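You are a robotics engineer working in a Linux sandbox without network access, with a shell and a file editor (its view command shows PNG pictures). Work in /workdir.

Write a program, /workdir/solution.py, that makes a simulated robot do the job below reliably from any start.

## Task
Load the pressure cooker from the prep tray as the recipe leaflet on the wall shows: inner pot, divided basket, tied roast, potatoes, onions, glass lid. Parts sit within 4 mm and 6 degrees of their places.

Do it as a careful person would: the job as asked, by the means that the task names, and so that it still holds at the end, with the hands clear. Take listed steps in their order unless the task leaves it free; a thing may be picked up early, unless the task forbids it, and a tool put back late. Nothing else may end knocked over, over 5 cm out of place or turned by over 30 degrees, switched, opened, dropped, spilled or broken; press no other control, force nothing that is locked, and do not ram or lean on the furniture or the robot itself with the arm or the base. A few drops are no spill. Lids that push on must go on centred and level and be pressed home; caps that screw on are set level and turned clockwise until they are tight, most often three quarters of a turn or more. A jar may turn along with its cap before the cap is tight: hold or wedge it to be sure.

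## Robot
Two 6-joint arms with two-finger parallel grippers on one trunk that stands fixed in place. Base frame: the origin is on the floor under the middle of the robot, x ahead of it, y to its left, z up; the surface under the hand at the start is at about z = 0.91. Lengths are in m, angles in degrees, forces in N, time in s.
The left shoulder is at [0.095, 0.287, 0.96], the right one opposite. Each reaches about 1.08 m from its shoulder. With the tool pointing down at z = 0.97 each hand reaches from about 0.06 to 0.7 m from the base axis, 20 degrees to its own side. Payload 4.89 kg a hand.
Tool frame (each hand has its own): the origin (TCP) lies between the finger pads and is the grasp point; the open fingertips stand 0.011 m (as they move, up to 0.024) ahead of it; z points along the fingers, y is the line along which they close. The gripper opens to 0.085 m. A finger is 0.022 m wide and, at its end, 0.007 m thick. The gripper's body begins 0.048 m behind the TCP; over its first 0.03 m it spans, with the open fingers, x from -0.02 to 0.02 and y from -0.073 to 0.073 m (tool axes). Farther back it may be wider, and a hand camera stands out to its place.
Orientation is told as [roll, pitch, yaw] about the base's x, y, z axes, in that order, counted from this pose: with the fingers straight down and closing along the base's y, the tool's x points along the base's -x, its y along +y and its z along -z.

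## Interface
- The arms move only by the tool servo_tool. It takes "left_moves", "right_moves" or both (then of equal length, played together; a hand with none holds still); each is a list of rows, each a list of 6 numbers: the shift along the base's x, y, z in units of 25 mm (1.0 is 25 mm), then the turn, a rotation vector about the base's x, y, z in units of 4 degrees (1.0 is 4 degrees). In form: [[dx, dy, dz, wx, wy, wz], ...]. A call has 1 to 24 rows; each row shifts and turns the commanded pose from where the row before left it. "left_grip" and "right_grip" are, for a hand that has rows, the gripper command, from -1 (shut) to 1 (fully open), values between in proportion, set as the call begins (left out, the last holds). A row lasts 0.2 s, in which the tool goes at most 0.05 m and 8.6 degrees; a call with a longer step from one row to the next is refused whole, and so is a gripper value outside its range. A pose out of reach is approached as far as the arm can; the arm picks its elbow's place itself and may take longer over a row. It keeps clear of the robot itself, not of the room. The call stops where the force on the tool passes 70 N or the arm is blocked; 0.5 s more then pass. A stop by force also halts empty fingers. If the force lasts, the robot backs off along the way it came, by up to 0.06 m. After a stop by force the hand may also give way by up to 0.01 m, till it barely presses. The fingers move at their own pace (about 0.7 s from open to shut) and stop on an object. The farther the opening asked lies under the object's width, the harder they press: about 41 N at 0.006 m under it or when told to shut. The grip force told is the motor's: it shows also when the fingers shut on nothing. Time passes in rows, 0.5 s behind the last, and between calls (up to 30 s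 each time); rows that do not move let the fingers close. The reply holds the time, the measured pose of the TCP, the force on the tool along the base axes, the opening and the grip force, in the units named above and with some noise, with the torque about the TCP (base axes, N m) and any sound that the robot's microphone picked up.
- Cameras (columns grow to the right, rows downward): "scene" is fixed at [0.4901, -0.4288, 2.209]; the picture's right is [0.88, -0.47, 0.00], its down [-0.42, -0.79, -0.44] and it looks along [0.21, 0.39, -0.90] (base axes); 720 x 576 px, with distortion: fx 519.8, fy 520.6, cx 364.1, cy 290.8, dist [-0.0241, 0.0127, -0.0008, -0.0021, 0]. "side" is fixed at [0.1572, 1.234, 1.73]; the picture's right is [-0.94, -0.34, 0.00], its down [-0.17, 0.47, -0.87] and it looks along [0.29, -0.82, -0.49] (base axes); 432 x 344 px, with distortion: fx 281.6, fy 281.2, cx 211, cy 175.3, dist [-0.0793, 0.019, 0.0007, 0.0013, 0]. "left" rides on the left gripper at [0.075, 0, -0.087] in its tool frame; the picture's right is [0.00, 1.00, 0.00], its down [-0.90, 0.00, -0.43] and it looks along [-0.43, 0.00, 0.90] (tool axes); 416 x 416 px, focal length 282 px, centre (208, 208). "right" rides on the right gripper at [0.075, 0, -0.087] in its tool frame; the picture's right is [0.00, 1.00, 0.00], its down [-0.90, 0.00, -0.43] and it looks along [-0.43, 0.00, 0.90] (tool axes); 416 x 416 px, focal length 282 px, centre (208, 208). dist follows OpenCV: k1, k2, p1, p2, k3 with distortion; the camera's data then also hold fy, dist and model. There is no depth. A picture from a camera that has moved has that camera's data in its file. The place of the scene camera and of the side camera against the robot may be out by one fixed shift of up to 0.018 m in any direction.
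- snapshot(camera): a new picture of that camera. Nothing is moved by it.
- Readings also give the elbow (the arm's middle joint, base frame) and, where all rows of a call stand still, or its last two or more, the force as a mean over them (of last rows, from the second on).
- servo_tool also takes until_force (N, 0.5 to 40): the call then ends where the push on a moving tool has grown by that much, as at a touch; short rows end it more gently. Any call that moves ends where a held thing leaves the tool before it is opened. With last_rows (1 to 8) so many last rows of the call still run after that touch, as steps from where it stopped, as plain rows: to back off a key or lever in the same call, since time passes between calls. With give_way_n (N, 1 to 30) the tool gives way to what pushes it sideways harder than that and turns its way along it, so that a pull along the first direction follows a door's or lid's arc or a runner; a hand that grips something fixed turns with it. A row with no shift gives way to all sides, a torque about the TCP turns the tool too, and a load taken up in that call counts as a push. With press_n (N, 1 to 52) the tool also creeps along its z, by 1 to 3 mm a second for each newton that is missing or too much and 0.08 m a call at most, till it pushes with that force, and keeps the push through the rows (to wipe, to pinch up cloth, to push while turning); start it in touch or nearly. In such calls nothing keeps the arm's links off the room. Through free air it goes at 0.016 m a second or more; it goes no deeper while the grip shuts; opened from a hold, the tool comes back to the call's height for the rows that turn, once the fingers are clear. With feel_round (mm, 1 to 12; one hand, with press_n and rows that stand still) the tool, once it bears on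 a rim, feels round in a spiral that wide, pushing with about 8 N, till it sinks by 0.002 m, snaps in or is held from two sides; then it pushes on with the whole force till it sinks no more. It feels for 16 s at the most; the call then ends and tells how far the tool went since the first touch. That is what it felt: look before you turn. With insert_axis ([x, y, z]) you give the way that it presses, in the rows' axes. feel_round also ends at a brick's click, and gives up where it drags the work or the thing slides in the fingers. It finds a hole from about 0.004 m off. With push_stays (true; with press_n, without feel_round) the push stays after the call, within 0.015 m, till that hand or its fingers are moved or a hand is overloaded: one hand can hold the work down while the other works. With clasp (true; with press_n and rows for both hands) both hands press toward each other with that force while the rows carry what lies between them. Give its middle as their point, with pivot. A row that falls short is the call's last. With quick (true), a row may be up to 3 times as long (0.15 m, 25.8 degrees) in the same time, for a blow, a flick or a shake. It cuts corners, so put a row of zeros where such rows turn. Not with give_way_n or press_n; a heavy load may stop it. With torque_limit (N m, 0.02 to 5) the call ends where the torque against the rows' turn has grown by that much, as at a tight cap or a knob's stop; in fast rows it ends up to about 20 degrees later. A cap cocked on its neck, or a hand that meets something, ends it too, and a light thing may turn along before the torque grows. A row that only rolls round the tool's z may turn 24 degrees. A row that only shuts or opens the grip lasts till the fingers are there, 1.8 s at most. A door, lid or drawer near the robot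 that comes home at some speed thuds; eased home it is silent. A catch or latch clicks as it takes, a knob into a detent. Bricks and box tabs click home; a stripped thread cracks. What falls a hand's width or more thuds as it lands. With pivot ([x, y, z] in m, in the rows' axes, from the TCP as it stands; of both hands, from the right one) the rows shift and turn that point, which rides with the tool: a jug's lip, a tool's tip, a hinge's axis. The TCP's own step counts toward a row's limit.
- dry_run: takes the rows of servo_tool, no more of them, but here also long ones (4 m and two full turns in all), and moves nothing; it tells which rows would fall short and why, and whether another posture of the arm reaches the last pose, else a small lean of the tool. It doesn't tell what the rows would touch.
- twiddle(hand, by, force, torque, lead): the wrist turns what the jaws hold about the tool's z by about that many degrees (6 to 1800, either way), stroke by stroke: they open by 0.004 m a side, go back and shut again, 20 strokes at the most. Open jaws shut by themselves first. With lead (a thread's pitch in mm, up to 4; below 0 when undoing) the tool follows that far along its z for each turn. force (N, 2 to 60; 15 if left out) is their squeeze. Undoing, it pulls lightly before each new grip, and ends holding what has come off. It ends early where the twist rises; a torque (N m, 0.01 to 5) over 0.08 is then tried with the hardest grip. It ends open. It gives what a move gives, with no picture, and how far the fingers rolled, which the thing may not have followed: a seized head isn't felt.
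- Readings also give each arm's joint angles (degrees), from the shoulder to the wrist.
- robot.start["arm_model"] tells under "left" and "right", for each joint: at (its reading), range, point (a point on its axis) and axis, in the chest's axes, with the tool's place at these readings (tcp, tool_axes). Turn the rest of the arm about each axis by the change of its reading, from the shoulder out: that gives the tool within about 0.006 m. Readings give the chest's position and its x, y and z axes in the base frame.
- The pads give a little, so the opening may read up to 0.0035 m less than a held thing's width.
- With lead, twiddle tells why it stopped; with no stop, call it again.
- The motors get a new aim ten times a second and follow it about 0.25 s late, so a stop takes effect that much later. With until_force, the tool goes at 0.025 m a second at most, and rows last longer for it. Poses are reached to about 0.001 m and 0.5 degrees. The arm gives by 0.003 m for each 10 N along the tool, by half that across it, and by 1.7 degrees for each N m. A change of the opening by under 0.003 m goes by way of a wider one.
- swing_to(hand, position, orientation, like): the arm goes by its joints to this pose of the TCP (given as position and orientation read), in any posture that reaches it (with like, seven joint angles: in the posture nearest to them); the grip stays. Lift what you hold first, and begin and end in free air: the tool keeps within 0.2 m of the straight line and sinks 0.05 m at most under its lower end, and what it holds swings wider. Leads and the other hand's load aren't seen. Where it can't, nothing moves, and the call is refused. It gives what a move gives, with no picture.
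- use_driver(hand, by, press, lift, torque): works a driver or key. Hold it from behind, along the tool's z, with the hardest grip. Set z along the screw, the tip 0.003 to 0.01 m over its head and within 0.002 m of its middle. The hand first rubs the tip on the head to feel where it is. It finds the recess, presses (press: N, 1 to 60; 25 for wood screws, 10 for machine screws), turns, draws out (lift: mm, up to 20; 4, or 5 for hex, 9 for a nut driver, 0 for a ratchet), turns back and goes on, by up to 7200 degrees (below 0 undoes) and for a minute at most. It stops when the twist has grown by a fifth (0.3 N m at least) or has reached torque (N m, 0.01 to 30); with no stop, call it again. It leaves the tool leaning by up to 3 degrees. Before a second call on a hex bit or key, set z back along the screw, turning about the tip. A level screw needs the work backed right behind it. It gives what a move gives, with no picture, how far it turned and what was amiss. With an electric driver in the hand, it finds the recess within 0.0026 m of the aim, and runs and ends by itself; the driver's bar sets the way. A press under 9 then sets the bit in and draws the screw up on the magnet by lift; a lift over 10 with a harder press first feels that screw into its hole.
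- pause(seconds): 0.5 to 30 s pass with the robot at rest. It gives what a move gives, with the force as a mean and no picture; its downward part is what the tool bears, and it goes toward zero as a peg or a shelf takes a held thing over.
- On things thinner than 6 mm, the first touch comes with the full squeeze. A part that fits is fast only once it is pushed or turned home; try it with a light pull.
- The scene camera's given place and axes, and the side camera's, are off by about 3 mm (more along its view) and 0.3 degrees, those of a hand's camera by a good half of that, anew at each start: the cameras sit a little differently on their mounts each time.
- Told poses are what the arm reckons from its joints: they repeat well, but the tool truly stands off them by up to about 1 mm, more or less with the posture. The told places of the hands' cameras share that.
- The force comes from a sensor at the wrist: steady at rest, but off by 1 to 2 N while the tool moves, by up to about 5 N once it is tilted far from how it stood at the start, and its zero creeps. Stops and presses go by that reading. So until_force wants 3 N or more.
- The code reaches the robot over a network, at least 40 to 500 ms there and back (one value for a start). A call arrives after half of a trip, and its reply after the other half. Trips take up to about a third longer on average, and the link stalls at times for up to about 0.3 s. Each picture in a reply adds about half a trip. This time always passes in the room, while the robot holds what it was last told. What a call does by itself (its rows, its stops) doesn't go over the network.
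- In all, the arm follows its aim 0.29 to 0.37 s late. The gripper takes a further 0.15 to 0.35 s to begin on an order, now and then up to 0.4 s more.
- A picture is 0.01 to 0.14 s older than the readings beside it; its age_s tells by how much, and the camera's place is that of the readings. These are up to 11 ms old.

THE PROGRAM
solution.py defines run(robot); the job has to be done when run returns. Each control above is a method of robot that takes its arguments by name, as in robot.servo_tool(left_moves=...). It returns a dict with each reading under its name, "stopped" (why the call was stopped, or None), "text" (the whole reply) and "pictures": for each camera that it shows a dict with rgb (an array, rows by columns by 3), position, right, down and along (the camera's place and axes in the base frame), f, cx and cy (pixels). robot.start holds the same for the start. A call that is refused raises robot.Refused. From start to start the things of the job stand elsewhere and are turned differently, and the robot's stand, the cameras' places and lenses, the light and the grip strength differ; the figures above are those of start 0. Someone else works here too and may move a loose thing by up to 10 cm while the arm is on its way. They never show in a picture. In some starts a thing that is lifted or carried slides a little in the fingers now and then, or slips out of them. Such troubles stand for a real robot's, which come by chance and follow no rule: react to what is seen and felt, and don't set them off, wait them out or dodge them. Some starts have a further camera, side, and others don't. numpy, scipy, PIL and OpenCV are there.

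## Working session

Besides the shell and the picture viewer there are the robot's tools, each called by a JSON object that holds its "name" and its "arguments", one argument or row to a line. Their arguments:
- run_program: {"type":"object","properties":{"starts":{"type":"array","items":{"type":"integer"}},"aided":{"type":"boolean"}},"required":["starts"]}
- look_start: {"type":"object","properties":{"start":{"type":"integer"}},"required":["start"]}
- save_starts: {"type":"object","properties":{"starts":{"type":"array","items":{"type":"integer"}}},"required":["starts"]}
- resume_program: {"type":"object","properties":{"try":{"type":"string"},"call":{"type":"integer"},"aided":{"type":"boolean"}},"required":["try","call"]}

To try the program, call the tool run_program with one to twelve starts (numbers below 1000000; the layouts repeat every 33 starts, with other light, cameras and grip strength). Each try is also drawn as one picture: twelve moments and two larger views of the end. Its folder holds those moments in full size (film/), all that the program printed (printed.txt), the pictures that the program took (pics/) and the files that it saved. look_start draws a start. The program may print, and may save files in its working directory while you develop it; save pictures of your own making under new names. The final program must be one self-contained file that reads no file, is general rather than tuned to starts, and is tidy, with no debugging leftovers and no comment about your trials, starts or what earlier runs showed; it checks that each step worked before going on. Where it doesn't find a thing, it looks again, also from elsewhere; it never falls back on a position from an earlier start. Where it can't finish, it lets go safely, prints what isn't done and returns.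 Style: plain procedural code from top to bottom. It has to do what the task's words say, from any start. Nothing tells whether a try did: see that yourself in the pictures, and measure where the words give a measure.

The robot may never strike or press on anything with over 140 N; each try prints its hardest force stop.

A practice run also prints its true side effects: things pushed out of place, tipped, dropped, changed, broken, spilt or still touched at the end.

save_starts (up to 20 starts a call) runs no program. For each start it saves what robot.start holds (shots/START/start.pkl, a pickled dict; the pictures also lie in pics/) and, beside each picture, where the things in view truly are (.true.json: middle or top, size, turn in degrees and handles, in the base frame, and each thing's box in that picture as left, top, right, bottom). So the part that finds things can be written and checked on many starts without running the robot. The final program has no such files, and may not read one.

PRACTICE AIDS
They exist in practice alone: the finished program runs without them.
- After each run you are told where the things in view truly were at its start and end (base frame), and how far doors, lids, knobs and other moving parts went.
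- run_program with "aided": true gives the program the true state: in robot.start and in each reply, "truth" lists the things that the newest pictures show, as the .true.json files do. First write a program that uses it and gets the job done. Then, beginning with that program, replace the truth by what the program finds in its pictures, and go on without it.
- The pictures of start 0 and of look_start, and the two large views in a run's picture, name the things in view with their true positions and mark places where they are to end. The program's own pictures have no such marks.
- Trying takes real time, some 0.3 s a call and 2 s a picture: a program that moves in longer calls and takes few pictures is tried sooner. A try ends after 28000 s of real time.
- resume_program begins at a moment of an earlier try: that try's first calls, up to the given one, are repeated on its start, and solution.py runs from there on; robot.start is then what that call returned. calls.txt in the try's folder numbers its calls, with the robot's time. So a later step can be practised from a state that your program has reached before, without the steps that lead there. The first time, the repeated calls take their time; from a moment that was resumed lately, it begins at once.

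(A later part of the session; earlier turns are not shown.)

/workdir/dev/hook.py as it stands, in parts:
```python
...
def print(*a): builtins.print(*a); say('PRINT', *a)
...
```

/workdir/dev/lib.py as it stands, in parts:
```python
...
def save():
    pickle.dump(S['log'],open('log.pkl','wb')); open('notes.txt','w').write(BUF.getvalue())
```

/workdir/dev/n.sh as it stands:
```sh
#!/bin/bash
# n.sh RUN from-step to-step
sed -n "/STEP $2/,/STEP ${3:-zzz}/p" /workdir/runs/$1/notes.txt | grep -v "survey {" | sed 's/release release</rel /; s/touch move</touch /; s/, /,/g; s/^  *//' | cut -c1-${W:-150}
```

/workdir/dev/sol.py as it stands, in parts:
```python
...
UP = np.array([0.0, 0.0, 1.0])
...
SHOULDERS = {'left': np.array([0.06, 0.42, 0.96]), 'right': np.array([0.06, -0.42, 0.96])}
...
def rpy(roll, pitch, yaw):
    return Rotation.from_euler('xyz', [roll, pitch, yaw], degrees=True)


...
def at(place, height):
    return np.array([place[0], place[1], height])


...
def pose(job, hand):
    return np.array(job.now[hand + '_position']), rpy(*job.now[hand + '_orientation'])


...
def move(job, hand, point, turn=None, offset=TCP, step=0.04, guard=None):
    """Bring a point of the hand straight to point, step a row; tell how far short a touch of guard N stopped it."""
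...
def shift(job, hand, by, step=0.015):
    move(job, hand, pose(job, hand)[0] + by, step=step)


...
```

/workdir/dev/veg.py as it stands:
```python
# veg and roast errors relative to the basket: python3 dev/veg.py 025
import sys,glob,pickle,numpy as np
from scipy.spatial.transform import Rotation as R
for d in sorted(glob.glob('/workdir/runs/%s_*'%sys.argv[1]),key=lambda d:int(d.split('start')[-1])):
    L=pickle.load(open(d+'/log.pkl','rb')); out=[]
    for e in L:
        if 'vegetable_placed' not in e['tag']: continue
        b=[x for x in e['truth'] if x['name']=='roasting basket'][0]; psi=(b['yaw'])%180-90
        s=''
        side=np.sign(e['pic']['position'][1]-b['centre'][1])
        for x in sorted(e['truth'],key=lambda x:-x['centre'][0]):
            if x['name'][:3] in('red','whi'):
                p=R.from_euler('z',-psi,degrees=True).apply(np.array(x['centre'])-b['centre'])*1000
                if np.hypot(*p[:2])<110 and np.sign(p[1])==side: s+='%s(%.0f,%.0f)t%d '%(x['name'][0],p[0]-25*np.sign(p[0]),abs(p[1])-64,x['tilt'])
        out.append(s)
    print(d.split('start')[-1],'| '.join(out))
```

{"name": "run_program", "arguments": {
  "starts": [35,37,38,40,44,45,46,63],
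  "aided": true
}}

```text
start 35: the program ran to its end; ended at 973 s after 445 calls; force stops 0; side effects: none; picture: runs/028_start35/film.png
truly, at the start (base frame, m): inner pot middle [0.48, 0.515, 0.992], turned -82.0 degrees; roasting basket middle [0.413, 0.142, 0.979], turned 81.0 degrees; basket divider middle [0.453, 0.009, 0.955], turned -89.0 degrees; basket divider middle [0.455, -0.036, 0.955], turned -89.0 degrees; tied roast middle [0.456, -0.109, 0.942], turned 3.0 degrees; red potato middle [0.413, -0.194, 0.935], turned -89.0 degrees; white onion middle [0.503, -0.192, 0.936], turned -89.0 degrees; red potato middle [0.532, -0.376, 0.931], turned -65.0 degrees; white onion middle [0.414, -0.266, 0.936], turned -116.0 degrees; glass lid middle [0.754, 0.456, 0.935], turned -90.0 degrees; minus key middle [0.61, 0.209, 1.068], slid to -0.0 (shut 0.0, open 0.002); plus key middle [0.607, 0.121, 1.068], slid to -0.0 (shut 0.0, open 0.002); rice key middle [0.61, 0.201, 1.022], slid to -0.0 (shut 0.0, open 0.002); meat key middle [0.608, 0.165, 1.022], slid to -0.0 (shut 0.0, open 0.002); steam key middle [0.607, 0.129, 1.022], slid to -0.0 (shut 0.0, open 0.002); sear key middle [0.61, 0.201, 0.993], slid to -0.0 (shut 0.0, open 0.002)
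truly, at the end (base frame, m): inner pot middle [0.766, 0.159, 1.078], turned -91.0 degrees; roasting basket middle [0.765, 0.158, 1.065], turned 90.0 degrees; basket divider middle [0.764, 0.123, 1.055], turned -90.0 degrees; basket divider middle [0.766, 0.193, 1.055], turned -90.0 degrees; tied roast middle [0.762, 0.159, 1.042], turned 2.0 degrees; red potato middle [0.793, 0.096, 1.035], turned -116.0 degrees; white onion middle [0.79, 0.222, 1.036], turned -12.0 degrees; red potato middle [0.74, 0.094, 1.035], turned -178.0 degrees; white onion middle [0.738, 0.222, 1.036], turned 7.0 degrees; glass lid middle [0.766, 0.159, 1.179], turned -91.0 degrees
truly, parts that move: minus key slides from 0 (shut) to 2 (open) mm: -0 at the start, -0 to -0 on the way, -0 at the end; plus key slides from 0 (shut) to 2 (open) mm: -0 at the start, -0 to -0 on the way, -0 at the end; rice key slides from 0 (shut) to 2 (open) mm: -0 at the start, -0 to -0 on the way, -0 at the end; meat key slides from 0 (shut) to 2 (open) mm: -0 at the start, -0 to -0 on the way, -0 at the end; steam key slides from 0 (shut) to 2 (open) mm: -0 at the start, -0 to -0 on the way, -0 at the end; sear key slides from 0 (shut) to 2 (open) mm: -0 at the start, -0 to -0 on the way, -0 at the end; box front inner flap turns from 0 (shut) to 150 (open) degrees: -0 at the start, -0 to -0 on the way, -0 at the end; box near outer flap turns from 0 (shut) to 150 (open) degrees: 6.4 at the start, 6.4 to 6.4 on the way, 6.4 at the end
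The cooker is loaded.

start 37: the program ran to its end; ended at 1188 s after 502 calls; force stops 0; side effects: none; picture: runs/028_start37/film.png
truly, at the start (base frame, m): inner pot middle [0.48, 0.715, 0.992], turned -82.0 degrees; roasting basket middle [0.465, 0.345, 0.979], turned -90.0 degrees; basket divider middle [0.465, 0.205, 0.955], turned -90.0 degrees; basket divider middle [0.465, 0.16, 0.955], turned -90.0 degrees; tied roast middle [0.465, 0.087, 0.942], turned 2.0 degrees; red potato middle [0.42, 0.003, 0.935], turned -90.0 degrees; white onion middle [0.51, 0.003, 0.936], turned -90.0 degrees; red potato middle [0.34, -0.099, 0.932], turned 15.0 degrees; white onion middle [0.478, -0.177, 0.932], turned -68.0 degrees; glass lid middle [0.755, 0.656, 0.935], turned -90.0 degrees; plus key middle [0.607, 0.321, 1.068], slid to -0.0 (shut 0.0, open 0.002); minus key middle [0.61, 0.409, 1.068], slid to -0.0 (shut 0.0, open 0.002); steam key middle [0.607, 0.329, 1.022], slid to -0.0 (shut 0.0, open 0.002); meat key middle [0.608, 0.365, 1.022], slid to -0.0 (shut 0.0, open 0.002); rice key middle [0.61, 0.401, 1.022], slid to -0.0 (shut 0.0, open 0.002); warm key middle [0.607, 0.329, 0.993], slid to -0.0 (shut 0.0, open 0.002)
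truly, at the end (base frame, m): inner pot middle [0.767, 0.361, 1.078], turned -91.0 degrees; roasting basket middle [0.768, 0.361, 1.065], turned -91.0 degrees; basket divider middle [0.77, 0.396, 1.055], turned -91.0 degrees; basket divider middle [0.769, 0.326, 1.055], turned -91.0 degrees; tied roast middle [0.768, 0.362, 1.042], turned -2.0 degrees; red potato middle [0.791, 0.296, 1.035], turned -165.0 degrees; white onion middle [0.792, 0.424, 1.036], turned -16.0 degrees; red potato middle [0.739, 0.298, 1.035], turned -100.0 degrees; white onion middle [0.741, 0.426, 1.036], turned 46.0 degrees; glass lid middle [0.767, 0.361, 1.179], turned -91.0 degrees
truly, parts that move: plus key slides from 0 (shut) to 2 (open) mm: -0 at the start, -0 to -0 on the way, -0 at the end; minus key slides from 0 (shut) to 2 (open) mm: -0 at the start, -0 to -0 on the way, -0 at the end; steam key slides from 0 (shut) to 2 (open) mm: -0 at the start, -0 to -0 on the way, -0 at the end; meat key slides from 0 (shut) to 2 (open) mm: -0 at the start, -0 to -0 on the way, -0 at the end; rice key slides from 0 (shut) to 2 (open) mm: -0 at the start, -0 to -0 on the way, -0 at the end; warm key slides from 0 (shut) to 2 (open) mm: -0 at the start, -0 to -0 on the way, -0 at the end; sear key slides from 0 (shut) to 2 (open) mm: -0 at the start, -0 to -0 on the way, -0 at the end; pot sensor slides from 0 (shut) to 4 (open) mm: -0 at the start, -0 to 4 on the way, 4 at the end
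second onion: stopped in row 3 (left hand): the held thing left the tool; the commanded pose is now the measured one
second onion: stopped in row 3 (left hand): the held thing left the tool; the commanded pose is now the measured one
The cooker is loaded.

start 38: the program ran to its end; ended at 630 s after 256 calls; force stops 0; side effects: none; picture: runs/028_start38/film.png
truly, at the start (base frame, m): inner pot middle [0.48, 0.715, 0.992], turned -82.0 degrees; roasting basket middle [0.465, 0.345, 0.979], turned -90.0 degrees; basket divider middle [0.465, 0.205, 0.955], turned -90.0 degrees; basket divider middle [0.465, 0.16, 0.955], turned -90.0 degrees; tied roast middle [0.465, 0.087, 0.942], turned 2.0 degrees; red potato middle [0.42, 0.003, 0.935], turned -90.0 degrees; white onion middle [0.51, 0.003, 0.936], turned -90.0 degrees; red potato middle [0.453, -0.185, 0.931], turned 40.0 degrees; white onion middle [0.458, -0.077, 0.936], turned -81.0 degrees; glass lid middle [0.755, 0.656, 0.935], turned -90.0 degrees; plus key middle [0.607, 0.321, 1.068], slid to -0.0 (shut 0.0, open 0.002); minus key middle [0.61, 0.409, 1.068], slid to -0.0 (shut 0.0, open 0.002); prep tray middle [0.465, 0.175, 0.921], turned -90.0 degrees; rice paddle middle [0.618, -0.063, 0.915], turned -87.0 degrees; steam key middle [0.607, 0.329, 1.022], slid to -0.0 (shut 0.0, open 0.002); meat key middle [0.608, 0.365, 1.022], slid to -0.0 (shut 0.0, open 0.002)
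truly, at the end (base frame, m): inner pot middle [0.767, 0.36, 1.078], turned -92.0 degrees; roasting basket middle [0.767, 0.361, 1.065], turned -91.0 degrees; basket divider middle [0.768, 0.396, 1.055], turned -91.0 degrees; basket divider middle [0.766, 0.325, 1.055], turned -91.0 degrees; tied roast middle [0.768, 0.356, 1.042], turned -1.0 degrees; red potato middle [0.793, 0.297, 1.035], turned -164.0 degrees; white onion middle [0.51, 0.003, 0.936], turned -90.0 degrees; red potato middle [0.745, 0.295, 1.035], turned -70.0 degrees; white onion middle [0.458, -0.077, 0.936], turned -81.0 degrees; glass lid middle [0.755, 0.656, 0.935], turned -90.0 degrees; minus key middle [0.61, 0.409, 1.068], slid to -0.0 (shut 0.0, open 0.002); plus key middle [0.607, 0.321, 1.068], slid to -0.0 (shut 0.0, open 0.002); rice key middle [0.61, 0.401, 1.022], slid to -0.0 (shut 0.0, open 0.002); meat key middle [0.608, 0.365, 1.022], slid to -0.0 (shut 0.0, open 0.002); steam key middle [0.607, 0.329, 1.022], slid to -0.0 (shut 0.0, open 0.002); sear key middle [0.61, 0.401, 0.993], slid to -0.0 (shut 0.0, open 0.002)
truly, parts that move: plus key slides from 0 (shut) to 2 (open) mm: -0 at the start, -0 to -0 on the way, -0 at the end; minus key slides from 0 (shut) to 2 (open) mm: -0 at the start, -0 to -0 on the way, -0 at the end; steam key slides from 0 (shut) to 2 (open) mm: -0 at the start, -0 to -0 on the way, -0 at the end; meat key slides from 0 (shut) to 2 (open) mm: -0 at the start, -0 to -0 on the way, -0 at the end; rice key slides from 0 (shut) to 2 (open) mm: -0 at the start, -0 to -0 on the way, -0 at the end; warm key slides from 0 (shut) to 2 (open) mm: -0 at the start, -0 to -0 on the way, -0 at the end; sear key slides from 0 (shut) to 2 (open) mm: -0 at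 the start, -0 to -0 on the way, -0 at the end; pot sensor slides from 0 (shut) to 4 (open) mm: -0 at the start, -0 to -0 on the way, -0 at the end
inner pot: the fingers met something on their way to the inner pot
second potato: not seen in its place
Stopping: no potato is to be seen
Not done: second potato, first onion, second onion, lid

start 40: the program ran to its end; ended at 919 s after 403 calls; force stops 1, the hardest at 70 N; side effects: none; picture: runs/028_start40/film.png
truly, at the start (base frame, m): inner pot middle [0.478, 0.498, 0.992], turned -80.0 degrees; roasting basket middle [0.464, 0.214, 0.979], turned 20.0 degrees; basket divider middle [0.465, 0.005, 0.955], turned -90.0 degrees; basket divider middle [0.465, -0.04, 0.955], turned -90.0 degrees; tied roast middle [0.465, -0.113, 0.942], turned 2.0 degrees; red potato middle [0.42, -0.197, 0.935], turned -90.0 degrees; white onion middle [0.51, -0.197, 0.936], turned -90.0 degrees; red potato middle [0.432, -0.369, 0.931], turned 73.0 degrees; white onion middle [0.53, -0.267, 0.936], turned -115.0 degrees; glass lid middle [0.754, 0.456, 0.935], turned -90.0 degrees; plus key middle [0.607, 0.121, 1.068], slid to -0.0 (shut 0.0, open 0.002); minus key middle [0.61, 0.209, 1.068], slid to -0.0 (shut 0.0, open 0.002); meat key middle [0.608, 0.165, 1.022], slid to -0.0 (shut 0.0, open 0.002); steam key middle [0.607, 0.129, 1.022], slid to -0.0 (shut 0.0, open 0.002); rice key middle [0.61, 0.201, 1.022], slid to -0.0 (shut 0.0, open 0.002); slow key middle [0.608, 0.165, 0.993], slid to -0.0 (shut 0.0, open 0.002)
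truly, at the end (base frame, m): inner pot middle [0.765, 0.161, 1.078], turned -91.0 degrees; roasting basket middle [0.765, 0.161, 1.065], turned 90.0 degrees; basket divider middle [0.765, 0.126, 1.055], turned -90.0 degrees; basket divider middle [0.765, 0.196, 1.055], turned -90.0 degrees; tied roast middle [0.765, 0.162, 1.042], turned -3.0 degrees; red potato middle [0.793, 0.098, 1.035], turned -165.0 degrees; white onion middle [0.788, 0.225, 1.036], turned 16.0 degrees; red potato middle [0.74, 0.098, 1.035], turned -37.0 degrees; white onion middle [0.738, 0.225, 1.036], turned 0.0 degrees; glass lid middle [0.765, 0.161, 1.179], turned -91.0 degrees
truly, parts that move: plus key slides from 0 (shut) to 2 (open) mm: -0 at the start, -0 to -0 on the way, -0 at the end; minus key slides from 0 (shut) to 2 (open) mm: -0 at the start, -0 to -0 on the way, -0 at the end; meat key slides from 0 (shut) to 2 (open) mm: -0 at the start, -0 to -0 on the way, -0 at the end; steam key slides from 0 (shut) to 2 (open) mm: -0 at the start, -0 to -0 on the way, -0 at the end; rice key slides from 0 (shut) to 2 (open) mm: -0 at the start, -0 to -0 on the way, -0 at the end; slow key slides from 0 (shut) to 2 (open) mm: -0 at the start, -0 to -0 on the way, -0 at the end; box front inner flap turns from 0 (shut) to 150 (open) degrees: -0 at the start, -0 to -0 on the way, -0 at the end; box near outer flap turns from 0 (shut) to 150 (open) degrees: 6.4 at the start, 6.4 to 6.4 on the way, 6.4 at the end
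inner pot: stopped in row 1 (left hand): the force on the tool passed its limit at 70 N (the readings are from after the stop); the commanded pose is now the measured one
first onion: the onion is no longer where it was seen
The cooker is loaded.

start 44: the program ran to its end; ended at 903 s after 385 calls; force stops 0; side effects: none; picture: runs/028_start44/film.png
truly, at the start (base frame, m): inner pot middle [0.403, 0.846, 0.992], turned 1.0 degrees; roasting basket middle [0.367, 0.458, 0.979], turned 12.0 degrees; basket divider middle [0.399, 0.276, 0.955], turned -91.0 degrees; basket divider middle [0.398, 0.231, 0.955], turned -91.0 degrees; tied roast middle [0.397, 0.158, 0.942], turned 1.0 degrees; red potato middle [0.351, 0.075, 0.935], turned -91.0 degrees; white onion middle [0.441, 0.074, 0.936], turned -91.0 degrees; red potato middle [0.341, -0.012, 0.935], turned -133.0 degrees; white onion middle [0.487, -0.137, 0.932], turned -2.0 degrees; glass lid middle [0.704, 0.706, 0.935], turned -90.0 degrees; beef roast middle [0.679, -0.244, 0.94]; side plate middle [0.68, -0.25, 0.92], turned -90.0 degrees; plus key middle [0.557, 0.372, 1.068], slid to -0.0 (shut 0.0, open 0.002); onion middle [0.695, -0.44, 0.953], turned -90.0 degrees; minus key middle [0.56, 0.459, 1.068], slid to -0.0 (shut 0.0, open 0.002); carrot middle [0.572, -0.485, 0.933], turned -93.0 degrees
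truly, at the end (base frame, m): inner pot middle [0.716, 0.41, 1.078], turned -1.0 degrees; roasting basket middle [0.715, 0.41, 1.065], turned 89.0 degrees; basket divider middle [0.715, 0.375, 1.055], turned -91.0 degrees; basket divider middle [0.715, 0.445, 1.055], turned -91.0 degrees; tied roast middle [0.715, 0.41, 1.042], turned -1.0 degrees; red potato middle [0.738, 0.346, 1.035], turned -119.0 degrees; white onion middle [0.744, 0.472, 1.036], turned -18.0 degrees; red potato middle [0.689, 0.346, 1.035], turned 109.0 degrees; white onion middle [0.693, 0.476, 1.036], turned 107.0 degrees; glass lid middle [0.716, 0.41, 1.179], turned -91.0 degrees; cancel key middle [0.559, 0.441, 0.961], slid to -0.0 (shut 0.0, open 0.002)
truly, parts that move: plus key slides from 0 (shut) to 2 (open) mm: -0 at the start, -0 to -0 on the way, -0 at the end; minus key slides from 0 (shut) to 2 (open) mm: -0 at the start, -0 to -0 on the way, -0 at the end; steam key slides from 0 (shut) to 2 (open) mm: -0 at the start, -0 to -0 on the way, -0 at the end; meat key slides from 0 (shut) to 2 (open) mm: -0 at the start, -0 to -0 on the way, -0 at the end; rice key slides from 0 (shut) to 2 (open) mm: -0 at the start, -0 to -0 on the way, -0 at the end; warm key slides from 0 (shut) to 2 (open) mm: -0 at the start, -0 to -0 on the way, -0 at the end; box near outer flap turns from 0 (shut) to 150 (open) degrees: 6.4 at the start, 6.4 to 6.4 on the way, 6.4 at the end; sear key slides from 0 (shut) to 2 (open) mm: -0 at the start, -0 to -0 on the way, -0 at the end
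second onion: stopped in row 2 (left hand): the held thing left the tool; the commanded pose is now the measured one
second onion: stopped in row 2 (left hand): the held thing left the tool; the commanded pose is now the measured one
second onion: stopped in row 2 (left hand): the held thing left the tool; the commanded pose is now the measured one
The cooker is loaded.

start 45: the program ran to its end; ended at 168 s after 72 calls; force stops 1, the hardest at 77 N; side effects: none; picture: runs/028_start45/film.png
truly, at the start (base frame, m): inner pot middle [0.525, 0.743, 0.992], turned 89.0 degrees; roasting basket middle [0.472, 0.423, 0.979], turned 175.0 degrees; basket divider middle [0.515, 0.255, 0.955], turned -90.0 degrees; basket divider middle [0.515, 0.21, 0.955], turned -90.0 degrees; tied roast middle [0.515, 0.137, 0.942], turned 2.0 degrees; red potato middle [0.47, 0.053, 0.935], turned -90.0 degrees; white onion middle [0.568, -0.144, 0.932], turned 63.0 degrees; red potato middle [0.486, -0.101, 0.931], turned -116.0 degrees; white onion middle [0.56, -0.015, 0.936], turned -20.0 degrees; glass lid middle [0.805, 0.706, 0.935], turned -90.0 degrees; rice paddle middle [0.668, -0.013, 0.915], turned -87.0 degrees; plus key middle [0.657, 0.371, 1.068], slid to -0.0 (shut 0.0, open 0.002); prep tray middle [0.515, 0.225, 0.921], turned -90.0 degrees; minus key middle [0.66, 0.459, 1.068], slid to -0.0 (shut 0.0, open 0.002); steam key middle [0.657, 0.379, 1.022], slid to -0.0 (shut 0.0, open 0.002)
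truly, at the end (base frame, m): inner pot middle [0.507, 0.398, 1.092], turned 87.0 degrees; roasting basket middle [0.469, 0.409, 0.979], turned -177.0 degrees; basket divider middle [0.515, 0.255, 0.955], turned -90.0 degrees; basket divider middle [0.515, 0.21, 0.955], turned -90.0 degrees; tied roast middle [0.515, 0.137, 0.942], turned 2.0 degrees; red potato middle [0.47, 0.053, 0.935], turned -90.0 degrees; white onion middle [0.568, -0.144, 0.932], turned 63.0 degrees; red potato middle [0.486, -0.101, 0.931], turned -116.0 degrees; white onion middle [0.56, -0.015, 0.936], turned -20.0 degrees; glass lid middle [0.805, 0.706, 0.935], turned -90.0 degrees; plus key middle [0.657, 0.371, 1.068], slid to -0.0 (shut 0.0, open 0.002); meat key middle [0.658, 0.415, 1.022], slid to -0.0 (shut 0.0, open 0.002); steam key middle [0.657, 0.379, 1.022], slid to -0.0 (shut 0.0, open 0.002)
truly, parts that move: plus key slides from 0 (shut) to 2 (open) mm: -0 at the start, -0 to -0 on the way, -0 at the end; minus key slides from 0 (shut) to 2 (open) mm: -0 at the start, -0 to -0 on the way, -0 at the end; steam key slides from 0 (shut) to 2 (open) mm: -0 at the start, -0 to -0 on the way, -0 at the end; meat key slides from 0 (shut) to 2 (open) mm: -0 at the start, -0 to -0 on the way, -0 at the end; rice key slides from 0 (shut) to 2 (open) mm: -0 at the start, -0 to -0 on the way, -0 at the end; sear key slides from 0 (shut) to 2 (open) mm: -0 at the start, -0 to -0 on the way, -0 at the end; slow key slides from 0 (shut) to 2 (open) mm: -0 at the start, -0 to -0 on the way, -0 at the end; pot sensor slides from 0 (shut) to 4 (open) mm: -0 at the start, -0 to -0 on the way, -0 at the end
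inner pot: stopped in row 12 (left hand): the force on the tool passed its limit at 77 N (the readings are from after the stop); the commanded pose is now the measured one
inner pot: not seen in its place
Stopping: no inner pot is to be seen
Not done: inner pot, basket, left divider, right divider, roast, first potato, second potato, first onion, second onion, lid

start 46: the program ran to its end; ended at 875 s after 402 calls; force stops 0; side effects: none; picture: runs/028_start46/film.png
truly, at the start (base frame, m): inner pot middle [0.48, 0.745, 0.992], turned 173.0 degrees; roasting basket middle [0.475, 0.469, 0.977], turned 94.0 degrees; basket divider middle [0.465, 0.255, 0.955], turned -90.0 degrees; basket divider middle [0.465, 0.21, 0.955], turned -90.0 degrees; tied roast middle [0.465, 0.137, 0.942], turned 2.0 degrees; red potato middle [0.42, 0.053, 0.935], turned -90.0 degrees; white onion middle [0.51, 0.053, 0.936], turned -90.0 degrees; red potato middle [0.387, -0.117, 0.932], turned 107.0 degrees; white onion middle [0.515, -0.106, 0.932], turned 2.0 degrees; glass lid middle [0.755, 0.706, 0.935], turned -90.0 degrees; plus key middle [0.607, 0.371, 1.068], slid to -0.0 (shut 0.0, open 0.002); minus key middle [0.61, 0.459, 1.068], slid to -0.0 (shut 0.0, open 0.002); meat key middle [0.608, 0.415, 1.022], slid to -0.0 (shut 0.0, open 0.002); steam key middle [0.607, 0.379, 1.022], slid to -0.0 (shut 0.0, open 0.002); rice key middle [0.61, 0.451, 1.022], slid to -0.0 (shut 0.0, open 0.002); rice paddle middle [0.618, -0.013, 0.915], turned -87.0 degrees
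truly, at the end (base frame, m): inner pot middle [0.765, 0.409, 1.078], turned 160.0 degrees; roasting basket middle [0.765, 0.41, 1.065], turned 89.0 degrees; basket divider middle [0.766, 0.445, 1.055], turned -91.0 degrees; basket divider middle [0.766, 0.375, 1.055], turned -91.0 degrees; tied roast middle [0.765, 0.409, 1.042], turned -1.0 degrees; red potato middle [0.796, 0.349, 1.035], turned -166.0 degrees; white onion middle [0.793, 0.474, 1.036], turned -17.0 degrees; red potato middle [0.741, 0.344, 1.036], turned 11.0 degrees; white onion middle [0.737, 0.47, 1.036], turned 131.0 degrees; glass lid middle [0.755, 0.706, 0.935], turned -90.0 degrees; plus key middle [0.607, 0.371, 1.068], slid to -0.0 (shut 0.0, open 0.002); rice key middle [0.61, 0.451, 1.022], slid to -0.0 (shut 0.0, open 0.002); meat key middle [0.608, 0.415, 1.022], slid to -0.0 (shut 0.0, open 0.002); steam key middle [0.607, 0.379, 1.022], slid to -0.0 (shut 0.0, open 0.002); sear key middle [0.61, 0.451, 0.993], slid to -0.0 (shut 0.0, open 0.002); slow key middle [0.608, 0.415, 0.993], slid to -0.0 (shut 0.0, open 0.002)
truly, parts that move: plus key slides from 0 (shut) to 2 (open) mm: -0 at the start, -0 to -0 on the way, -0 at the end; minus key slides from 0 (shut) to 2 (open) mm: -0 at the start, -0 to -0 on the way, -0 at the end; meat key slides from 0 (shut) to 2 (open) mm: -0 at the start, -0 to -0 on the way, -0 at the end; steam key slides from 0 (shut) to 2 (open) mm: -0 at the start, -0 to -0 on the way, -0 at the end; rice key slides from 0 (shut) to 2 (open) mm: -0 at the start, -0 to -0 on the way, -0 at the end; slow key slides from 0 (shut) to 2 (open) mm: -0 at the start, -0 to -0 on the way, -0 at the end; sear key slides from 0 (shut) to 2 (open) mm: -0 at the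 start, -0 to -0 on the way, -0 at the end; pot sensor slides from 0 (shut) to 4 (open) mm: -0 at the start, -0 to -0 on the way, -0 at the end
second onion: not seen in its place
Stopping: no onion is to be seen
potato: 8 mm and 0 degrees off
Not done: second onion, lid

start 63: the program ran to its end; ended at 955 s after 420 calls; force stops 0; side effects: none; picture: runs/028_start63/film.png
truly, at the start (base frame, m): inner pot middle [0.547, 0.637, 0.992], turned -87.0 degrees; roasting basket middle [0.552, 0.254, 0.979], turned -91.0 degrees; basket divider middle [0.55, 0.114, 0.955], turned -91.0 degrees; basket divider middle [0.549, 0.069, 0.955], turned -91.0 degrees; tied roast middle [0.548, -0.004, 0.942], turned 1.0 degrees; red potato middle [0.502, -0.087, 0.935], turned -91.0 degrees; white onion middle [0.592, -0.089, 0.936], turned -91.0 degrees; red potato middle [0.585, -0.33, 0.931], turned 44.0 degrees; white onion middle [0.615, -0.172, 0.936], turned -160.0 degrees; glass lid middle [0.855, 0.556, 0.935], turned -90.0 degrees; plus key middle [0.707, 0.221, 1.068], slid to -0.0 (shut 0.0, open 0.002); minus key middle [0.71, 0.309, 1.068], slid to -0.0 (shut 0.0, open 0.002); prep tray middle [0.55, 0.084, 0.921], turned -91.0 degrees; rice paddle middle [0.718, -0.163, 0.915], turned -87.0 degrees; steam key middle [0.707, 0.229, 1.022], slid to -0.0 (shut 0.0, open 0.002); meat key middle [0.708, 0.265, 1.022], slid to -0.0 (shut 0.0, open 0.002)
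truly, at the end (base frame, m): inner pot middle [0.865, 0.26, 1.078], turned -90.0 degrees; roasting basket middle [0.866, 0.26, 1.065], turned -90.0 degrees; basket divider middle [0.867, 0.296, 1.055], turned -90.0 degrees; basket divider middle [0.868, 0.225, 1.055], turned -90.0 degrees; tied roast middle [0.867, 0.26, 1.042], turned 0.0 degrees; red potato middle [0.892, 0.195, 1.035], turned -165.0 degrees; white onion middle [0.892, 0.324, 1.036], turned 0.0 degrees; red potato middle [0.839, 0.196, 1.035], turned -69.0 degrees; white onion middle [0.84, 0.325, 1.036], turned -48.0 degrees; glass lid middle [0.865, 0.26, 1.179], turned -90.0 degrees
truly, parts that move: plus key slides from 0 (shut) to 2 (open) mm: -0 at the start, -0 to -0 on the way, -0 at the end; minus key slides from 0 (shut) to 2 (open) mm: -0 at the start, -0 to -0 on the way, -0 at the end; steam key slides from 0 (shut) to 2 (open) mm: -0 at the start, -0 to -0 on the way, -0 at the end; meat key slides from 0 (shut) to 2 (open) mm: -0 at the start, -0 to -0 on the way, -0 at the end; rice key slides from 0 (shut) to 2 (open) mm: -0 at the start, -0 to -0 on the way, -0 at the end; warm key slides from 0 (shut) to 2 (open) mm: -0 at the start, -0 to -0 on the way, -0 at the end; box near outer flap turns from 0 (shut) to 150 (open) degrees: 6.4 at the start, 6.4 to 6.4 on the way, 6.4 at the end; box front inner flap turns from 0 (shut) to 150 (open) degrees: -0 at the start, -0 to -0 on the way, -0 at the end
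second onion: stopped in row 1 (left hand): the held thing left the tool; the commanded pose is now the measured one
The cooker is loaded.
```

```bash
cd /workdir; cp dev/sol.py dev/sol_028.py; python3 dev/res.py 028; python3 dev/veg.py 028; for s in 45 40 38; do echo "== $s"; W=190 dev/n.sh 028_start$s 'inner pot' 'basket' | cut -c1-190 | head -22; done
```

```text
35 pot(1,-1)f1 bask(0,-2)y2 div(0,-2)y2 div(0,-2)y2 roast(-3,-1)y4 p(5,1)! p(2,-3) o(-2,-1) o(-4,-3)! lid(1,-1) | slides 9 stirs 1 
37 pot(2,1)f1 bask(3,1) div(4,1) div(5,1)! roast(3,2) p(3,1) p(1,1) o(0,1) o(-1,1) lid(2,1) | slides 11 stirs 1 
38 pot(2,0)f0 bask(2,1) div(2,1) div(2,0) roast(3,-4)! p(5,2)! p(7,-2)! | slides 1 stirs 0 
40 pot(0,1)f1 bask(0,1)y2 div(1,1)y2 div(-1,1)y2 roast(0,2) p(5,3)! p(2,1) o(-4,2)! o(-4,0)! lid(0,1) | slides 5 stirs 1 
44 pot(1,0)f1 bask(0,0) div(1,0) div(-1,0) roast(0,0) p(0,1) p(1,-1) o(2,-1) o(1,1) lid(1,0) | slides 4 stirs 1 
45  | slides 0 stirs 0 
46 pot(0,-1)f0 bask(0,0) div(0,0) div(2,0) roast(0,-1) p(8,4)! p(3,-3)! o(1,1) o(-5,-5)! | slides 8 stirs 0 
63 pot(0,0)f2 bask(1,0)y2 div(1,1)y2 div(4,0)y2! roast(2,0)y2 p(4,0)! p(1,-1) o(0,1) o(-2,0) lid(0,0)y2 | slides 2 stirs 1 
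35 r(1,-3)t0 | r(4,0)t0 | r(2,-2)t0 | r(4,-2)t0 r(4,3)t0 | r(4,-2)t0 r(1,1)t0 | w(-3,2)t0 | w(2,-1)t0 | w(2,-1)t0 w(-2,0)t0 | w(-0,1)t0 w(-2,0)t0 
37 r(-1,1)t0 | r(0,-1)t0 | r(-1,1)t0 | r(1,-2)t0 | r(1,-2)t0 r(0,4)t0 | r(1,-2)t0 r(-3,-1)t0 | r(-1,1)t0 r(-3,-1)t0 | w(-1,-1)t0 | w(-1,-1)t0 w(-3,2)t0 | w(-1,-1)t0 w(-3,3)t0 | w(-1,-1)t0 w(-3,2)t0 | w(-1,-1)t0 w(-4,2)t0 | w(-1,-1)t0 w(-2,2)t0 | w(-1,-1)t0 w(-2,2)t0 | w(-1,-1)t0 w(-3,1)t0 
38 r(0,-0)t0 | r(2,-0)t0 r(4,2)t0 
40 r(-1,-1)t0 | r(3,-0)t0 | r(3,-0)t0 r(1,0)t0 | w(-3,-1)t0 | w(-2,-1)t0 w(-1,-0)t0 
44 r(0,-2)t0 | r(4,-1)t0 | r(0,0)t0 | r(0,0)t0 r(0,-0)t0 | w(2,-1)t0 | w(3,-2)t0 w(3,1)t0 | w(3,-2)t0 w(3,1)t0 | w(3,-2)t0 w(3,1)t0 | w(3,-2)t0 w(3,1)t0 
45 
46 r(-1,-1)t0 | r(8,-5)t0 | r(5,-2)t0 | r(8,-6)t0 | r(8,-6)t0 r(1,2)t126 | r(0,1)t0 r(2,2)t126 | r(3,-1)t0 r(2,2)t126 | r(7,-4)t0 r(2,2)t126 | w(1,0)t0 | w(2,0)t0 w(-4,-4)t0 
63 r(-2,0)t0 | r(1,1)t0 r(-2,-0)t0 | w(2,-2)t0 | w(1,-0)t0 | w(2,-0)t0 w(-0,0)t0 | w(2,-0)t0 w(-0,1)t0 
== 45
#16 STEP inner pot t48
#18 close left inner pot score 1.30 err [-1.6,0.5,-0.0] TRUE [-290.0,333.0,992.0] y89 t0
#22 grasp<put_pot inner pot score 1.18 last 0.62 err [-1.4,0.4,-0.0] TRUE [-290.0,333.0,992.0] y89 t0
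#25 shut t67 p[-401.5,333.4,1048.7] o[-10.1,-0.1,90.3] F[-0.2,0.9,0.6] w0.0112 g24 
#25 rel put_pot t67 p[-401.5,333.4,1048.7] o[-10.1,-0.1,90.3] F[-0.2,0.9,0.6] w0.0112 g24 
#30 grasp<put_pot inner pot score 1.13 last 0.51 err [0.6,0.3,-0.0] TRUE [-292.0,333.0,992.0] y89 t0
#33 shut t80 p[-400.6,345.1,1047.7] o[-11.0,0.0,84.0] F[1.1,0.1,-0.7] w0.0102 g24 
#34 put_pot inner pot score 0.10 err [-0.5,1.1,-1.0] TRUE [-291.0,339.0,993.0] y93 t1
#38 MISHAP move<put_pot stopped in row 12 (left hand): the force on the tool passed  t95 p[-313.7,5.2,1340.9] o[-9.9,0.2,78.4] F[-3.8,1.2,-4.1] w0.0182 g26 
PRINT inner pot: stopped in row 12 (left hand): the force on the tool passed its limit at 77 N (the readings are from after the stop); the commanded pose is now the measured one
#38 rel let_go t95 p[-313.7,5.2,1340.9] o[-9.9,0.2,78.4] F[-3.8,1.2,-4.1] w0.0182 g26 
#44 pot_placed inner pot score 0.58 err [301.9,16.2,-14.0] TRUE [-308.0,-12.0,1092.0] y87 t37
PRINT inner pot: not seen in its place
#46 close: no inner pot [0.52,0.74,1.08]
PRINT Stopping: no inner pot is to be seen
PRINT Not done: inner pot,basket,left divider,right divider,roast,first potato,second potato,first onion,second onion,lid
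== 40
#16 STEP inner pot t50
#18 close left inner pot score 1.21 err [-1.2,0.8,-0.0] TRUE [-287.0,338.0,992.0] y-80 t0
#22 grasp<put_pot inner pot score 1.13 last 0.62 err [-0.9,0.9,-0.0] TRUE [-287.0,338.0,992.0] y-80 t0
#25 shut t70 p[-398.1,338.2,1048.0] o[-10.6,-0.2,90.4] F[1.9,0.0,1.4] w0.0095 g27 
#26 put_pot inner pot score 0.14 err [-0.1,-0.2,-1.0] TRUE [-289.0,338.0,993.0] y-81 t0
#33 touch put_pot t99 p[-106.7,22.9,1175.8] o[-11.6,0.1,79.1] F[2.8,-1.6,-5.5] w0.0101 g28 
#35 MISHAP set_grip<put_pot stopped in row 1 (left hand): the force on the tool passed i t102 p[-106.7,23.0,1179.7] o[-10.3,-0.2,79.0] F[-1.4,0.4,-0.4] w0.0140 g0 
PRINT inner pot: stopped in row 1 (left hand): the force on the tool passed its limit at 70 N (the readings are from after the stop); the commanded pose is now the measured one
#35 rel let_go t102 p[-106.7,23.0,1179.7] o[-10.3,-0.2,79.0] F[-1.4,0.4,-0.4] w0.0140 g0 
#40 pot_placed inner pot score 1.57 err [-0.2,0.6,-0.0] TRUE [4.0,-1.0,1078.0] y-93 t0
#47 rel slide<pot_placed t126 p[-110.1,22.5,1178.4] o[-0.3,0.0,79.2] F[0.4,0.6,0.2] w0.0137 g29 
#53 pot_placed inner pot score 1.56 err [0.3,0.6,-0.0] TRUE [0.0,2.0,1078.0] y-92 t0
#60 rel slide<pot_placed t151 p[-110.8,22.3,1178.8] o[-0.3,-0.1,79.2] F[0.0,2.4,-1.4] w0.0137 g28 
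#66 pot_placed inner pot score 1.56 err [0.4,0.6,-0.0] TRUE [-1.0,0.0,1078.0] y-92 t0
#66 STEP basket t162
== 38
#16 STEP inner pot t51
#18 close left inner pot score 1.28 err [0.3,0.2,-0.0] TRUE [-285.0,355.0,992.0] y-82 t0
#22 grasp<put_pot inner pot score 1.10 last 0.52 err [0.4,-0.3,-0.0] TRUE [-285.0,355.0,992.0] y-82 t0
#24 touch grasp<put_pot t70 p[-402.1,354.8,1086.0] o[-11.6,-0.1,89.9] F[-0.8,0.0,0.0] w0.0400 g0 
PRINT inner pot: the fingers met something on their way to the inner pot
#24 rel let_go t70 p[-402.1,354.8,1086.0] o[-11.6,-0.1,89.9] F[-0.8,0.0,0.0] w0.0400 g0 
#31 close left inner pot score 1.30 err [0.0,-0.1,-0.0] TRUE [-263.0,414.0,992.0] y-82 t0
#35 grasp<put_pot inner pot score 1.14 last 0.58 err [0.0,-0.4,-0.0] TRUE [-263.0,414.0,992.0] y-82 t0
#38 shut t101 p[-372.5,413.9,1048.2] o[-10.7,-0.3,90.1] F[2.4,-0.3,-0.2] w0.0099 g29 
#39 put_pot inner pot score 0.09 err [0.5,-0.2,-1.0] TRUE [-264.0,415.0,993.0] y-81 t0
#46 touch put_pot t131 p[-106.5,20.7,1174.7] o[-11.7,-0.3,78.9] F[2.2,0.2,-4.9] w0.0099 g28 
#54 rel put_pot t146 p[-106.9,19.9,1179.3] o[-11.6,-0.1,79.2] F[1.5,0.4,2.1] w0.0351 g0 
#60 pot_placed inner pot score 1.58 err [0.3,0.2,-0.0] TRUE [2.0,0.0,1078.0] y-92 t0
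#60 STEP basket t157
```

```bash
cd /workdir && ls runs/028_start45/film; sed -n 33,40p runs/028_start45/calls.txt; python3 - <<'E'
from PIL import Image
import glob
p=sorted(glob.glob('runs/028_start45/film/*.png')); print(Image.open(p[0]).size)
a=Image.new('RGB',(1260,840))
for i,f in enumerate(p[4:10]):
    im=Image.open(f); w,h=im.size
    a.paste(im.crop((int(w*.08),int(h*.08),int(w*.62),int(h*.755))).resize((420,420),Image.LANCZOS),(i%3*420,i//3*420))
a.save('view/a.png')
E
```

```text
00_0s.png
01_11s.png
02_27s.png
03_47s.png
04_59s.png
05_70s.png
06_93s.png
07_103s.png
08_117s.png
09_132s.png
10_153s.png
11_168s.png
33 80.5 s servo_tool
34 80.5 s snapshot
35 82.6 s servo_tool
36 87.0 s servo_tool
37 92.5 s servo_tool
38 95.4 s servo_tool
39 96.7 s servo_tool
40 97.8 s servo_tool
(640, 400)
```

View /workdir/view/a.png

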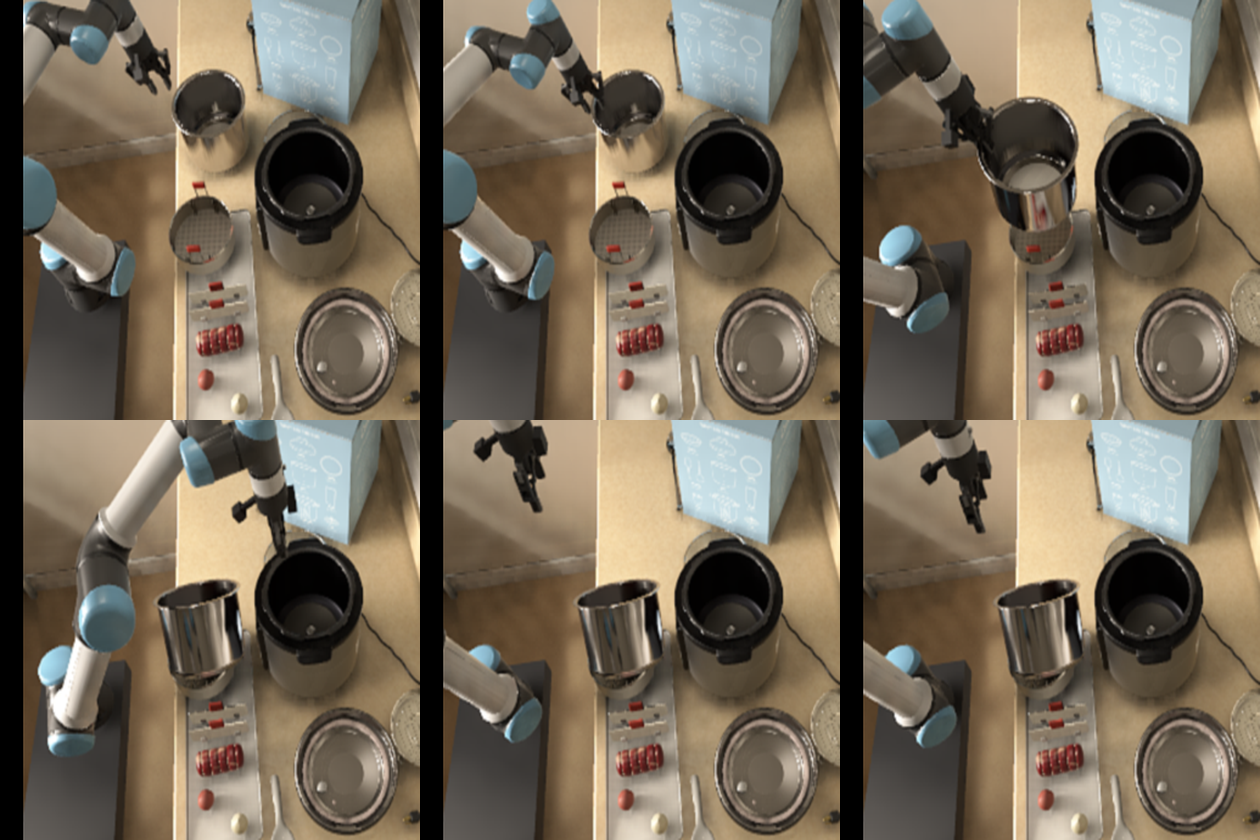

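```bash
cd /workdir && cat > dev/x5.py <<'E'

def run(robot):
    import pickle
    job = SimpleNamespace(robot=robot, now=robot.start, hand='left', hold=None, surveys=0, leads={}, cooker=None,
                          turns={hand: rpy(*robot.start[hand + '_orientation']) for hand in SHOULDERS}, mounts={}, counter={})
    job.turns['left'] = rpy(-11.5, 0, 84)
    LOG = []
    def see(tag):
        out = robot.snapshot(camera='left'); t = out['truth']; t = t if isinstance(t, list) else t['things']; r = job.now
        LOG.append(dict(tag=tag, cam='left', pic=dict(out['pictures']['left']), truth=t, now={a: b for a, b in r.items() if a not in ('pictures', 'truth', 'arm_model')}))
        print(tag, r['left_position'], r['left_orientation'], r['left_force'], r['left_torque'], r['left_gripper_width'], r['left_grip_force'], [(((np.array(x['centre']) - r['left_position']) * 1000).round().tolist(), x['yaw'], x['tilt']) for x in t if x['name'] == 'inner pot'])
    see('start'); tcp = pose(job, 'left')[0]
    shift(job, 'left', 0.03 * UP, step=0.01); see('3cm')
    move(job, 'left', at(tcp, 1.315), step=0.025); see('up')
    move(job, 'left', np.array([tcp[0], 0.41, 1.315]), rpy(-11.5, 0, 79), step=0.025); see('over')
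    job.now = robot.pause(seconds=3); see('wait')
    pickle.dump(LOG, open('log.pkl', 'wb'))
E
cat dev/sol.py dev/x5.py > solution.py; for s in 38 46; do echo "== $s"; W=150 dev/n.sh 028_start$s 'first potato' 'lid' | grep -v "^#[0-9]* close\|^yaw\|see_basket\|grasp<\|shut\|fetch"; done
```

```text
== 38
#177 STEP first potato t422
#192 rel put_vegetable t464 p[24.7,-63.5,1056.3] o[8.9,-14.0,-76.0] F[0.7,0.8,-0.5] w0.0448 g29 
#200 vegetable_placed potato score 0.65 err [0.5,1.1,0.0] TRUE [26.0,-63.0,1035.0] y-166 t0
#200 STEP second potato t482
#216 rel put_vegetable t526 p[-23.5,-62.5,1067.7] o[-0.3,-12.8,-113.4] F[0.4,0.3,-0.3] w0.0444 g29 
#224 vegetable_placed potato score 0.30 err [-0.9,11.6,0.0] TRUE [28.0,-63.0,1035.0] y-164 t0
#224 vegetable_placed potato score 0.70 err [0.9,1.1,0.0] TRUE [-20.0,-65.0,1035.0] y-70 t0
PRINT second potato: not seen in its place
PRINT Stopping: no potato is to be seen
PRINT Not done: second potato,first onion,second onion,lid
== 46
#176 STEP first potato t369
#191 rel put_vegetable t408 p[21.8,-63.7,1054.6] o[8.7,-13.9,-75.7] F[-0.3,-0.9,0.4] w0.0448 g31 
#199 vegetable_placed potato score 0.88 err [0.7,-0.3,0.0] TRUE [23.0,-63.0,1035.0] y-166 t0
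#207 rel slide<vegetable_placed t442 p[27.0,-62.1,1065.2] o[9.2,-13.9,-70.6] F[0.3,-1.8,3.4] w0.0404 g10 
#215 vegetable_placed potato score 0.69 err [-0.2,-0.2,0.0] TRUE [32.0,-60.0,1035.0] y-167 t0
#223 rel slide<vegetable_placed t476 p[25.3,-62.4,1064.5] o[8.9,-14.5,-72.6] F[0.1,-1.2,0.5] w0.0424 g16 
#231 vegetable_placed potato score 0.81 err [-0.0,0.0,0.0] TRUE [29.0,-63.0,1035.0] y-168 t0
#239 rel slide<vegetable_placed t509 p[28.2,-61.0,1063.8] o[8.6,-13.9,-68.3] F[-0.2,-1.2,0.3] w0.0424 g16 
#247 vegetable_placed potato score 0.69 err [-0.1,0.4,0.0] TRUE [32.0,-59.0,1035.0] y-167 t0
#247 STEP second potato t524
#263 rel put_vegetable t565 p[-25.9,-63.5,1067.3] o[0.0,-13.0,-112.7] F[-0.2,-0.8,0.2] w0.0440 g30 
#271 vegetable_placed potato score 0.68 err [0.0,0.3,0.0] TRUE [32.0,-59.0,1035.0] y-167 t0
#271 vegetable_placed potato score 0.92 err [0.3,-0.0,-1.0] TRUE [-25.0,-66.0,1036.0] y11 t126
#275 touch lower<slide t594 p[33.2,-59.0,1070.5] o[-0.2,-12.9,-66.7] F[-1.0,-1.6,1.4] w0.0452 g0 
#280 rel slide<vegetable_placed t601 p[24.7,-63.6,1068.4] o[0.2,-13.2,-67.2] F[0.7,0.4,5.3] w0.0388 g5 
#288 vegetable_placed potato score 0.79 err [0.4,-0.0,0.0] TRUE [24.0,-65.0,1035.0] y-166 t0
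#288 vegetable_placed potato score 0.67 err [0.7,-0.3,-1.0] TRUE [-24.0,-66.0,1036.0] y11 t126
#296 rel slide<vegetable_placed t635 p[26.6,-63.7,1068.5] o[0.1,-12.9,-66.1] F[-1.7,-1.8,7.2] w0.0384 g5 
#304 vegetable_placed potato score 0.75 err [-0.8,-0.3,0.0] TRUE [27.0,-63.0,1035.0] y-166 t0
#304 vegetable_placed potato score 0.84 err [0.4,-0.2,-1.0] TRUE [-24.0,-66.0,1036.0] y11 t126
#312 rel slide<vegetable_placed t668 p[31.2,-61.0,1068.7] o[-0.1,-13.2,-62.0] F[-3.2,-2.0,11.3] w0.0380 g3 
#320 vegetable_placed potato score 0.75 err [0.1,-0.6,0.0] TRUE [31.0,-61.0,1035.0] y-166 t0
#320 vegetable_placed potato score 0.93 err [0.7,-0.5,-1.0] TRUE [-24.0,-66.0,1036.0] y11 t126
#320 STEP first onion t684
#335 rel put_vegetable t721 p[25.4,63.9,1056.2] o[-9.0,-14.0,73.6] F[-0.4,-0.9,1.2] w0.0448 g31 
#343 vegetable_placed onion score 0.82 err [0.7,-0.6,0.0] TRUE [27.0,64.0,1036.0] y-16 t0
#343 STEP second onion t736
#359 rel put_vegetable t777 p[-23.8,63.9,1067.8] o[0.5,-13.1,111.9] F[0.6,-0.4,0.1] w0.0440 g31 
#368 vegetable_placed onion score 0.76 err [0.7,-0.1,0.0] TRUE [28.0,64.0,1036.0] y-17 t0
#368 vegetable_placed onion score 0.47 err [0.1,0.5,0.0] TRUE [-28.0,60.0,1036.0] y131 t0
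PRINT second onion: not seen in its place
PRINT Stopping: no onion is to be seen
PRINT potato: 8 mm and 0 degrees off
PRINT Not done: second onion,lid
```

{"name": "resume_program", "arguments": {
  "try": "028_start45",
  "call": 34,
  "aided": true
}}

```text
start 45: the program ran to its end; ended at 97 s after 9 calls; force stops 0; side effects: inner pot is still touched; picture: runs/029_start45/film.png
truly, at the start (base frame, m): inner pot middle [0.525, 0.743, 0.992], turned 89.0 degrees; roasting basket middle [0.472, 0.423, 0.979], turned 175.0 degrees; basket divider middle [0.515, 0.255, 0.955], turned -90.0 degrees; basket divider middle [0.515, 0.21, 0.955], turned -90.0 degrees; tied roast middle [0.515, 0.137, 0.942], turned 2.0 degrees; red potato middle [0.47, 0.053, 0.935], turned -90.0 degrees; white onion middle [0.568, -0.144, 0.932], turned 63.0 degrees; red potato middle [0.486, -0.101, 0.931], turned -116.0 degrees; white onion middle [0.56, -0.015, 0.936], turned -20.0 degrees; glass lid middle [0.805, 0.706, 0.935], turned -90.0 degrees; rice paddle middle [0.668, -0.013, 0.915], turned -87.0 degrees; plus key middle [0.657, 0.371, 1.068], slid to -0.0 (shut 0.0, open 0.002); prep tray middle [0.515, 0.225, 0.921], turned -90.0 degrees; minus key middle [0.66, 0.459, 1.068], slid to -0.0 (shut 0.0, open 0.002); steam key middle [0.657, 0.379, 1.022], slid to -0.0 (shut 0.0, open 0.002)
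truly, at the end (base frame, m): inner pot middle [0.513, 0.394, 1.229], turned 88.0 degrees; roasting basket middle [0.472, 0.423, 0.979], turned 175.0 degrees; basket divider middle [0.515, 0.255, 0.955], turned -90.0 degrees; basket divider middle [0.515, 0.21, 0.955], turned -90.0 degrees; tied roast middle [0.515, 0.137, 0.942], turned 2.0 degrees; red potato middle [0.47, 0.053, 0.935], turned -90.0 degrees; white onion middle [0.568, -0.144, 0.932], turned 63.0 degrees; red potato middle [0.486, -0.101, 0.931], turned -116.0 degrees; white onion middle [0.56, -0.015, 0.936], turned -20.0 degrees; glass lid middle [0.805, 0.706, 0.935], turned -90.0 degrees
truly, parts that move: plus key slides from 0 (shut) to 2 (open) mm: -0 at the start, -0 to -0 on the way, -0 at the end; minus key slides from 0 (shut) to 2 (open) mm: -0 at the start, -0 to -0 on the way, -0 at the end; steam key slides from 0 (shut) to 2 (open) mm: -0 at the start, -0 to -0 on the way, -0 at the end; meat key slides from 0 (shut) to 2 (open) mm: -0 at the start, -0 to -0 on the way, -0 at the end; rice key slides from 0 (shut) to 2 (open) mm: -0 at the start, -0 to -0 on the way, -0 at the end; sear key slides from 0 (shut) to 2 (open) mm: -0 at the start, -0 to -0 on the way, -0 at the end; box near outer flap turns from 0 (shut) to 150 (open) degrees: 6.4 at the start, 6.4 to 6.4 on the way, 6.4 at the end; box front inner flap turns from 0 (shut) to 150 (open) degrees: -0 at the start, -0 to -0 on the way, -0 at the end
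start [0.4145, 0.7548, 1.0477] [-11.0, 0.0, 84.0] [1.4, -0.1, -0.6] [0.08, 0.59, -0.01] 0.0102 23.6 [([110.0, -6.0, -55.0], 93.0, 1)]
3cm [0.4146, 0.7552, 1.078] [-12.6, -0.2, 84.0] [-0.8, 0.5, -0.4] [-0.02, -0.11, 0.06] 0.0125 25.7 [([105.0, -6.0, -80.0], 93.0, 4)]
up [0.4146, 0.7551, 1.3145] [-10.8, 0.0, 84.1] [0.5, -0.2, -8.7] [0.0, 0.76, -0.02] 0.0125 26.3 [([99.0, -5.0, -87.0], 93.0, 8)]
over [0.4142, 0.4108, 1.3142] [-12.0, 0.3, 78.6] [0.1, 0.4, -8.1] [0.04, 0.76, -0.01] 0.0125 26.0 [([99.0, -16.0, -85.0], 88.0, 7)]
wait [0.414, 0.4098, 1.3149] [-12.0, 0.3, 78.6] [0.2, 0.2, -8.0] [0.06, 0.79, 0.01] 0.0125 25.6 [([99.0, -16.0, -86.0], 88.0, 7)]
```

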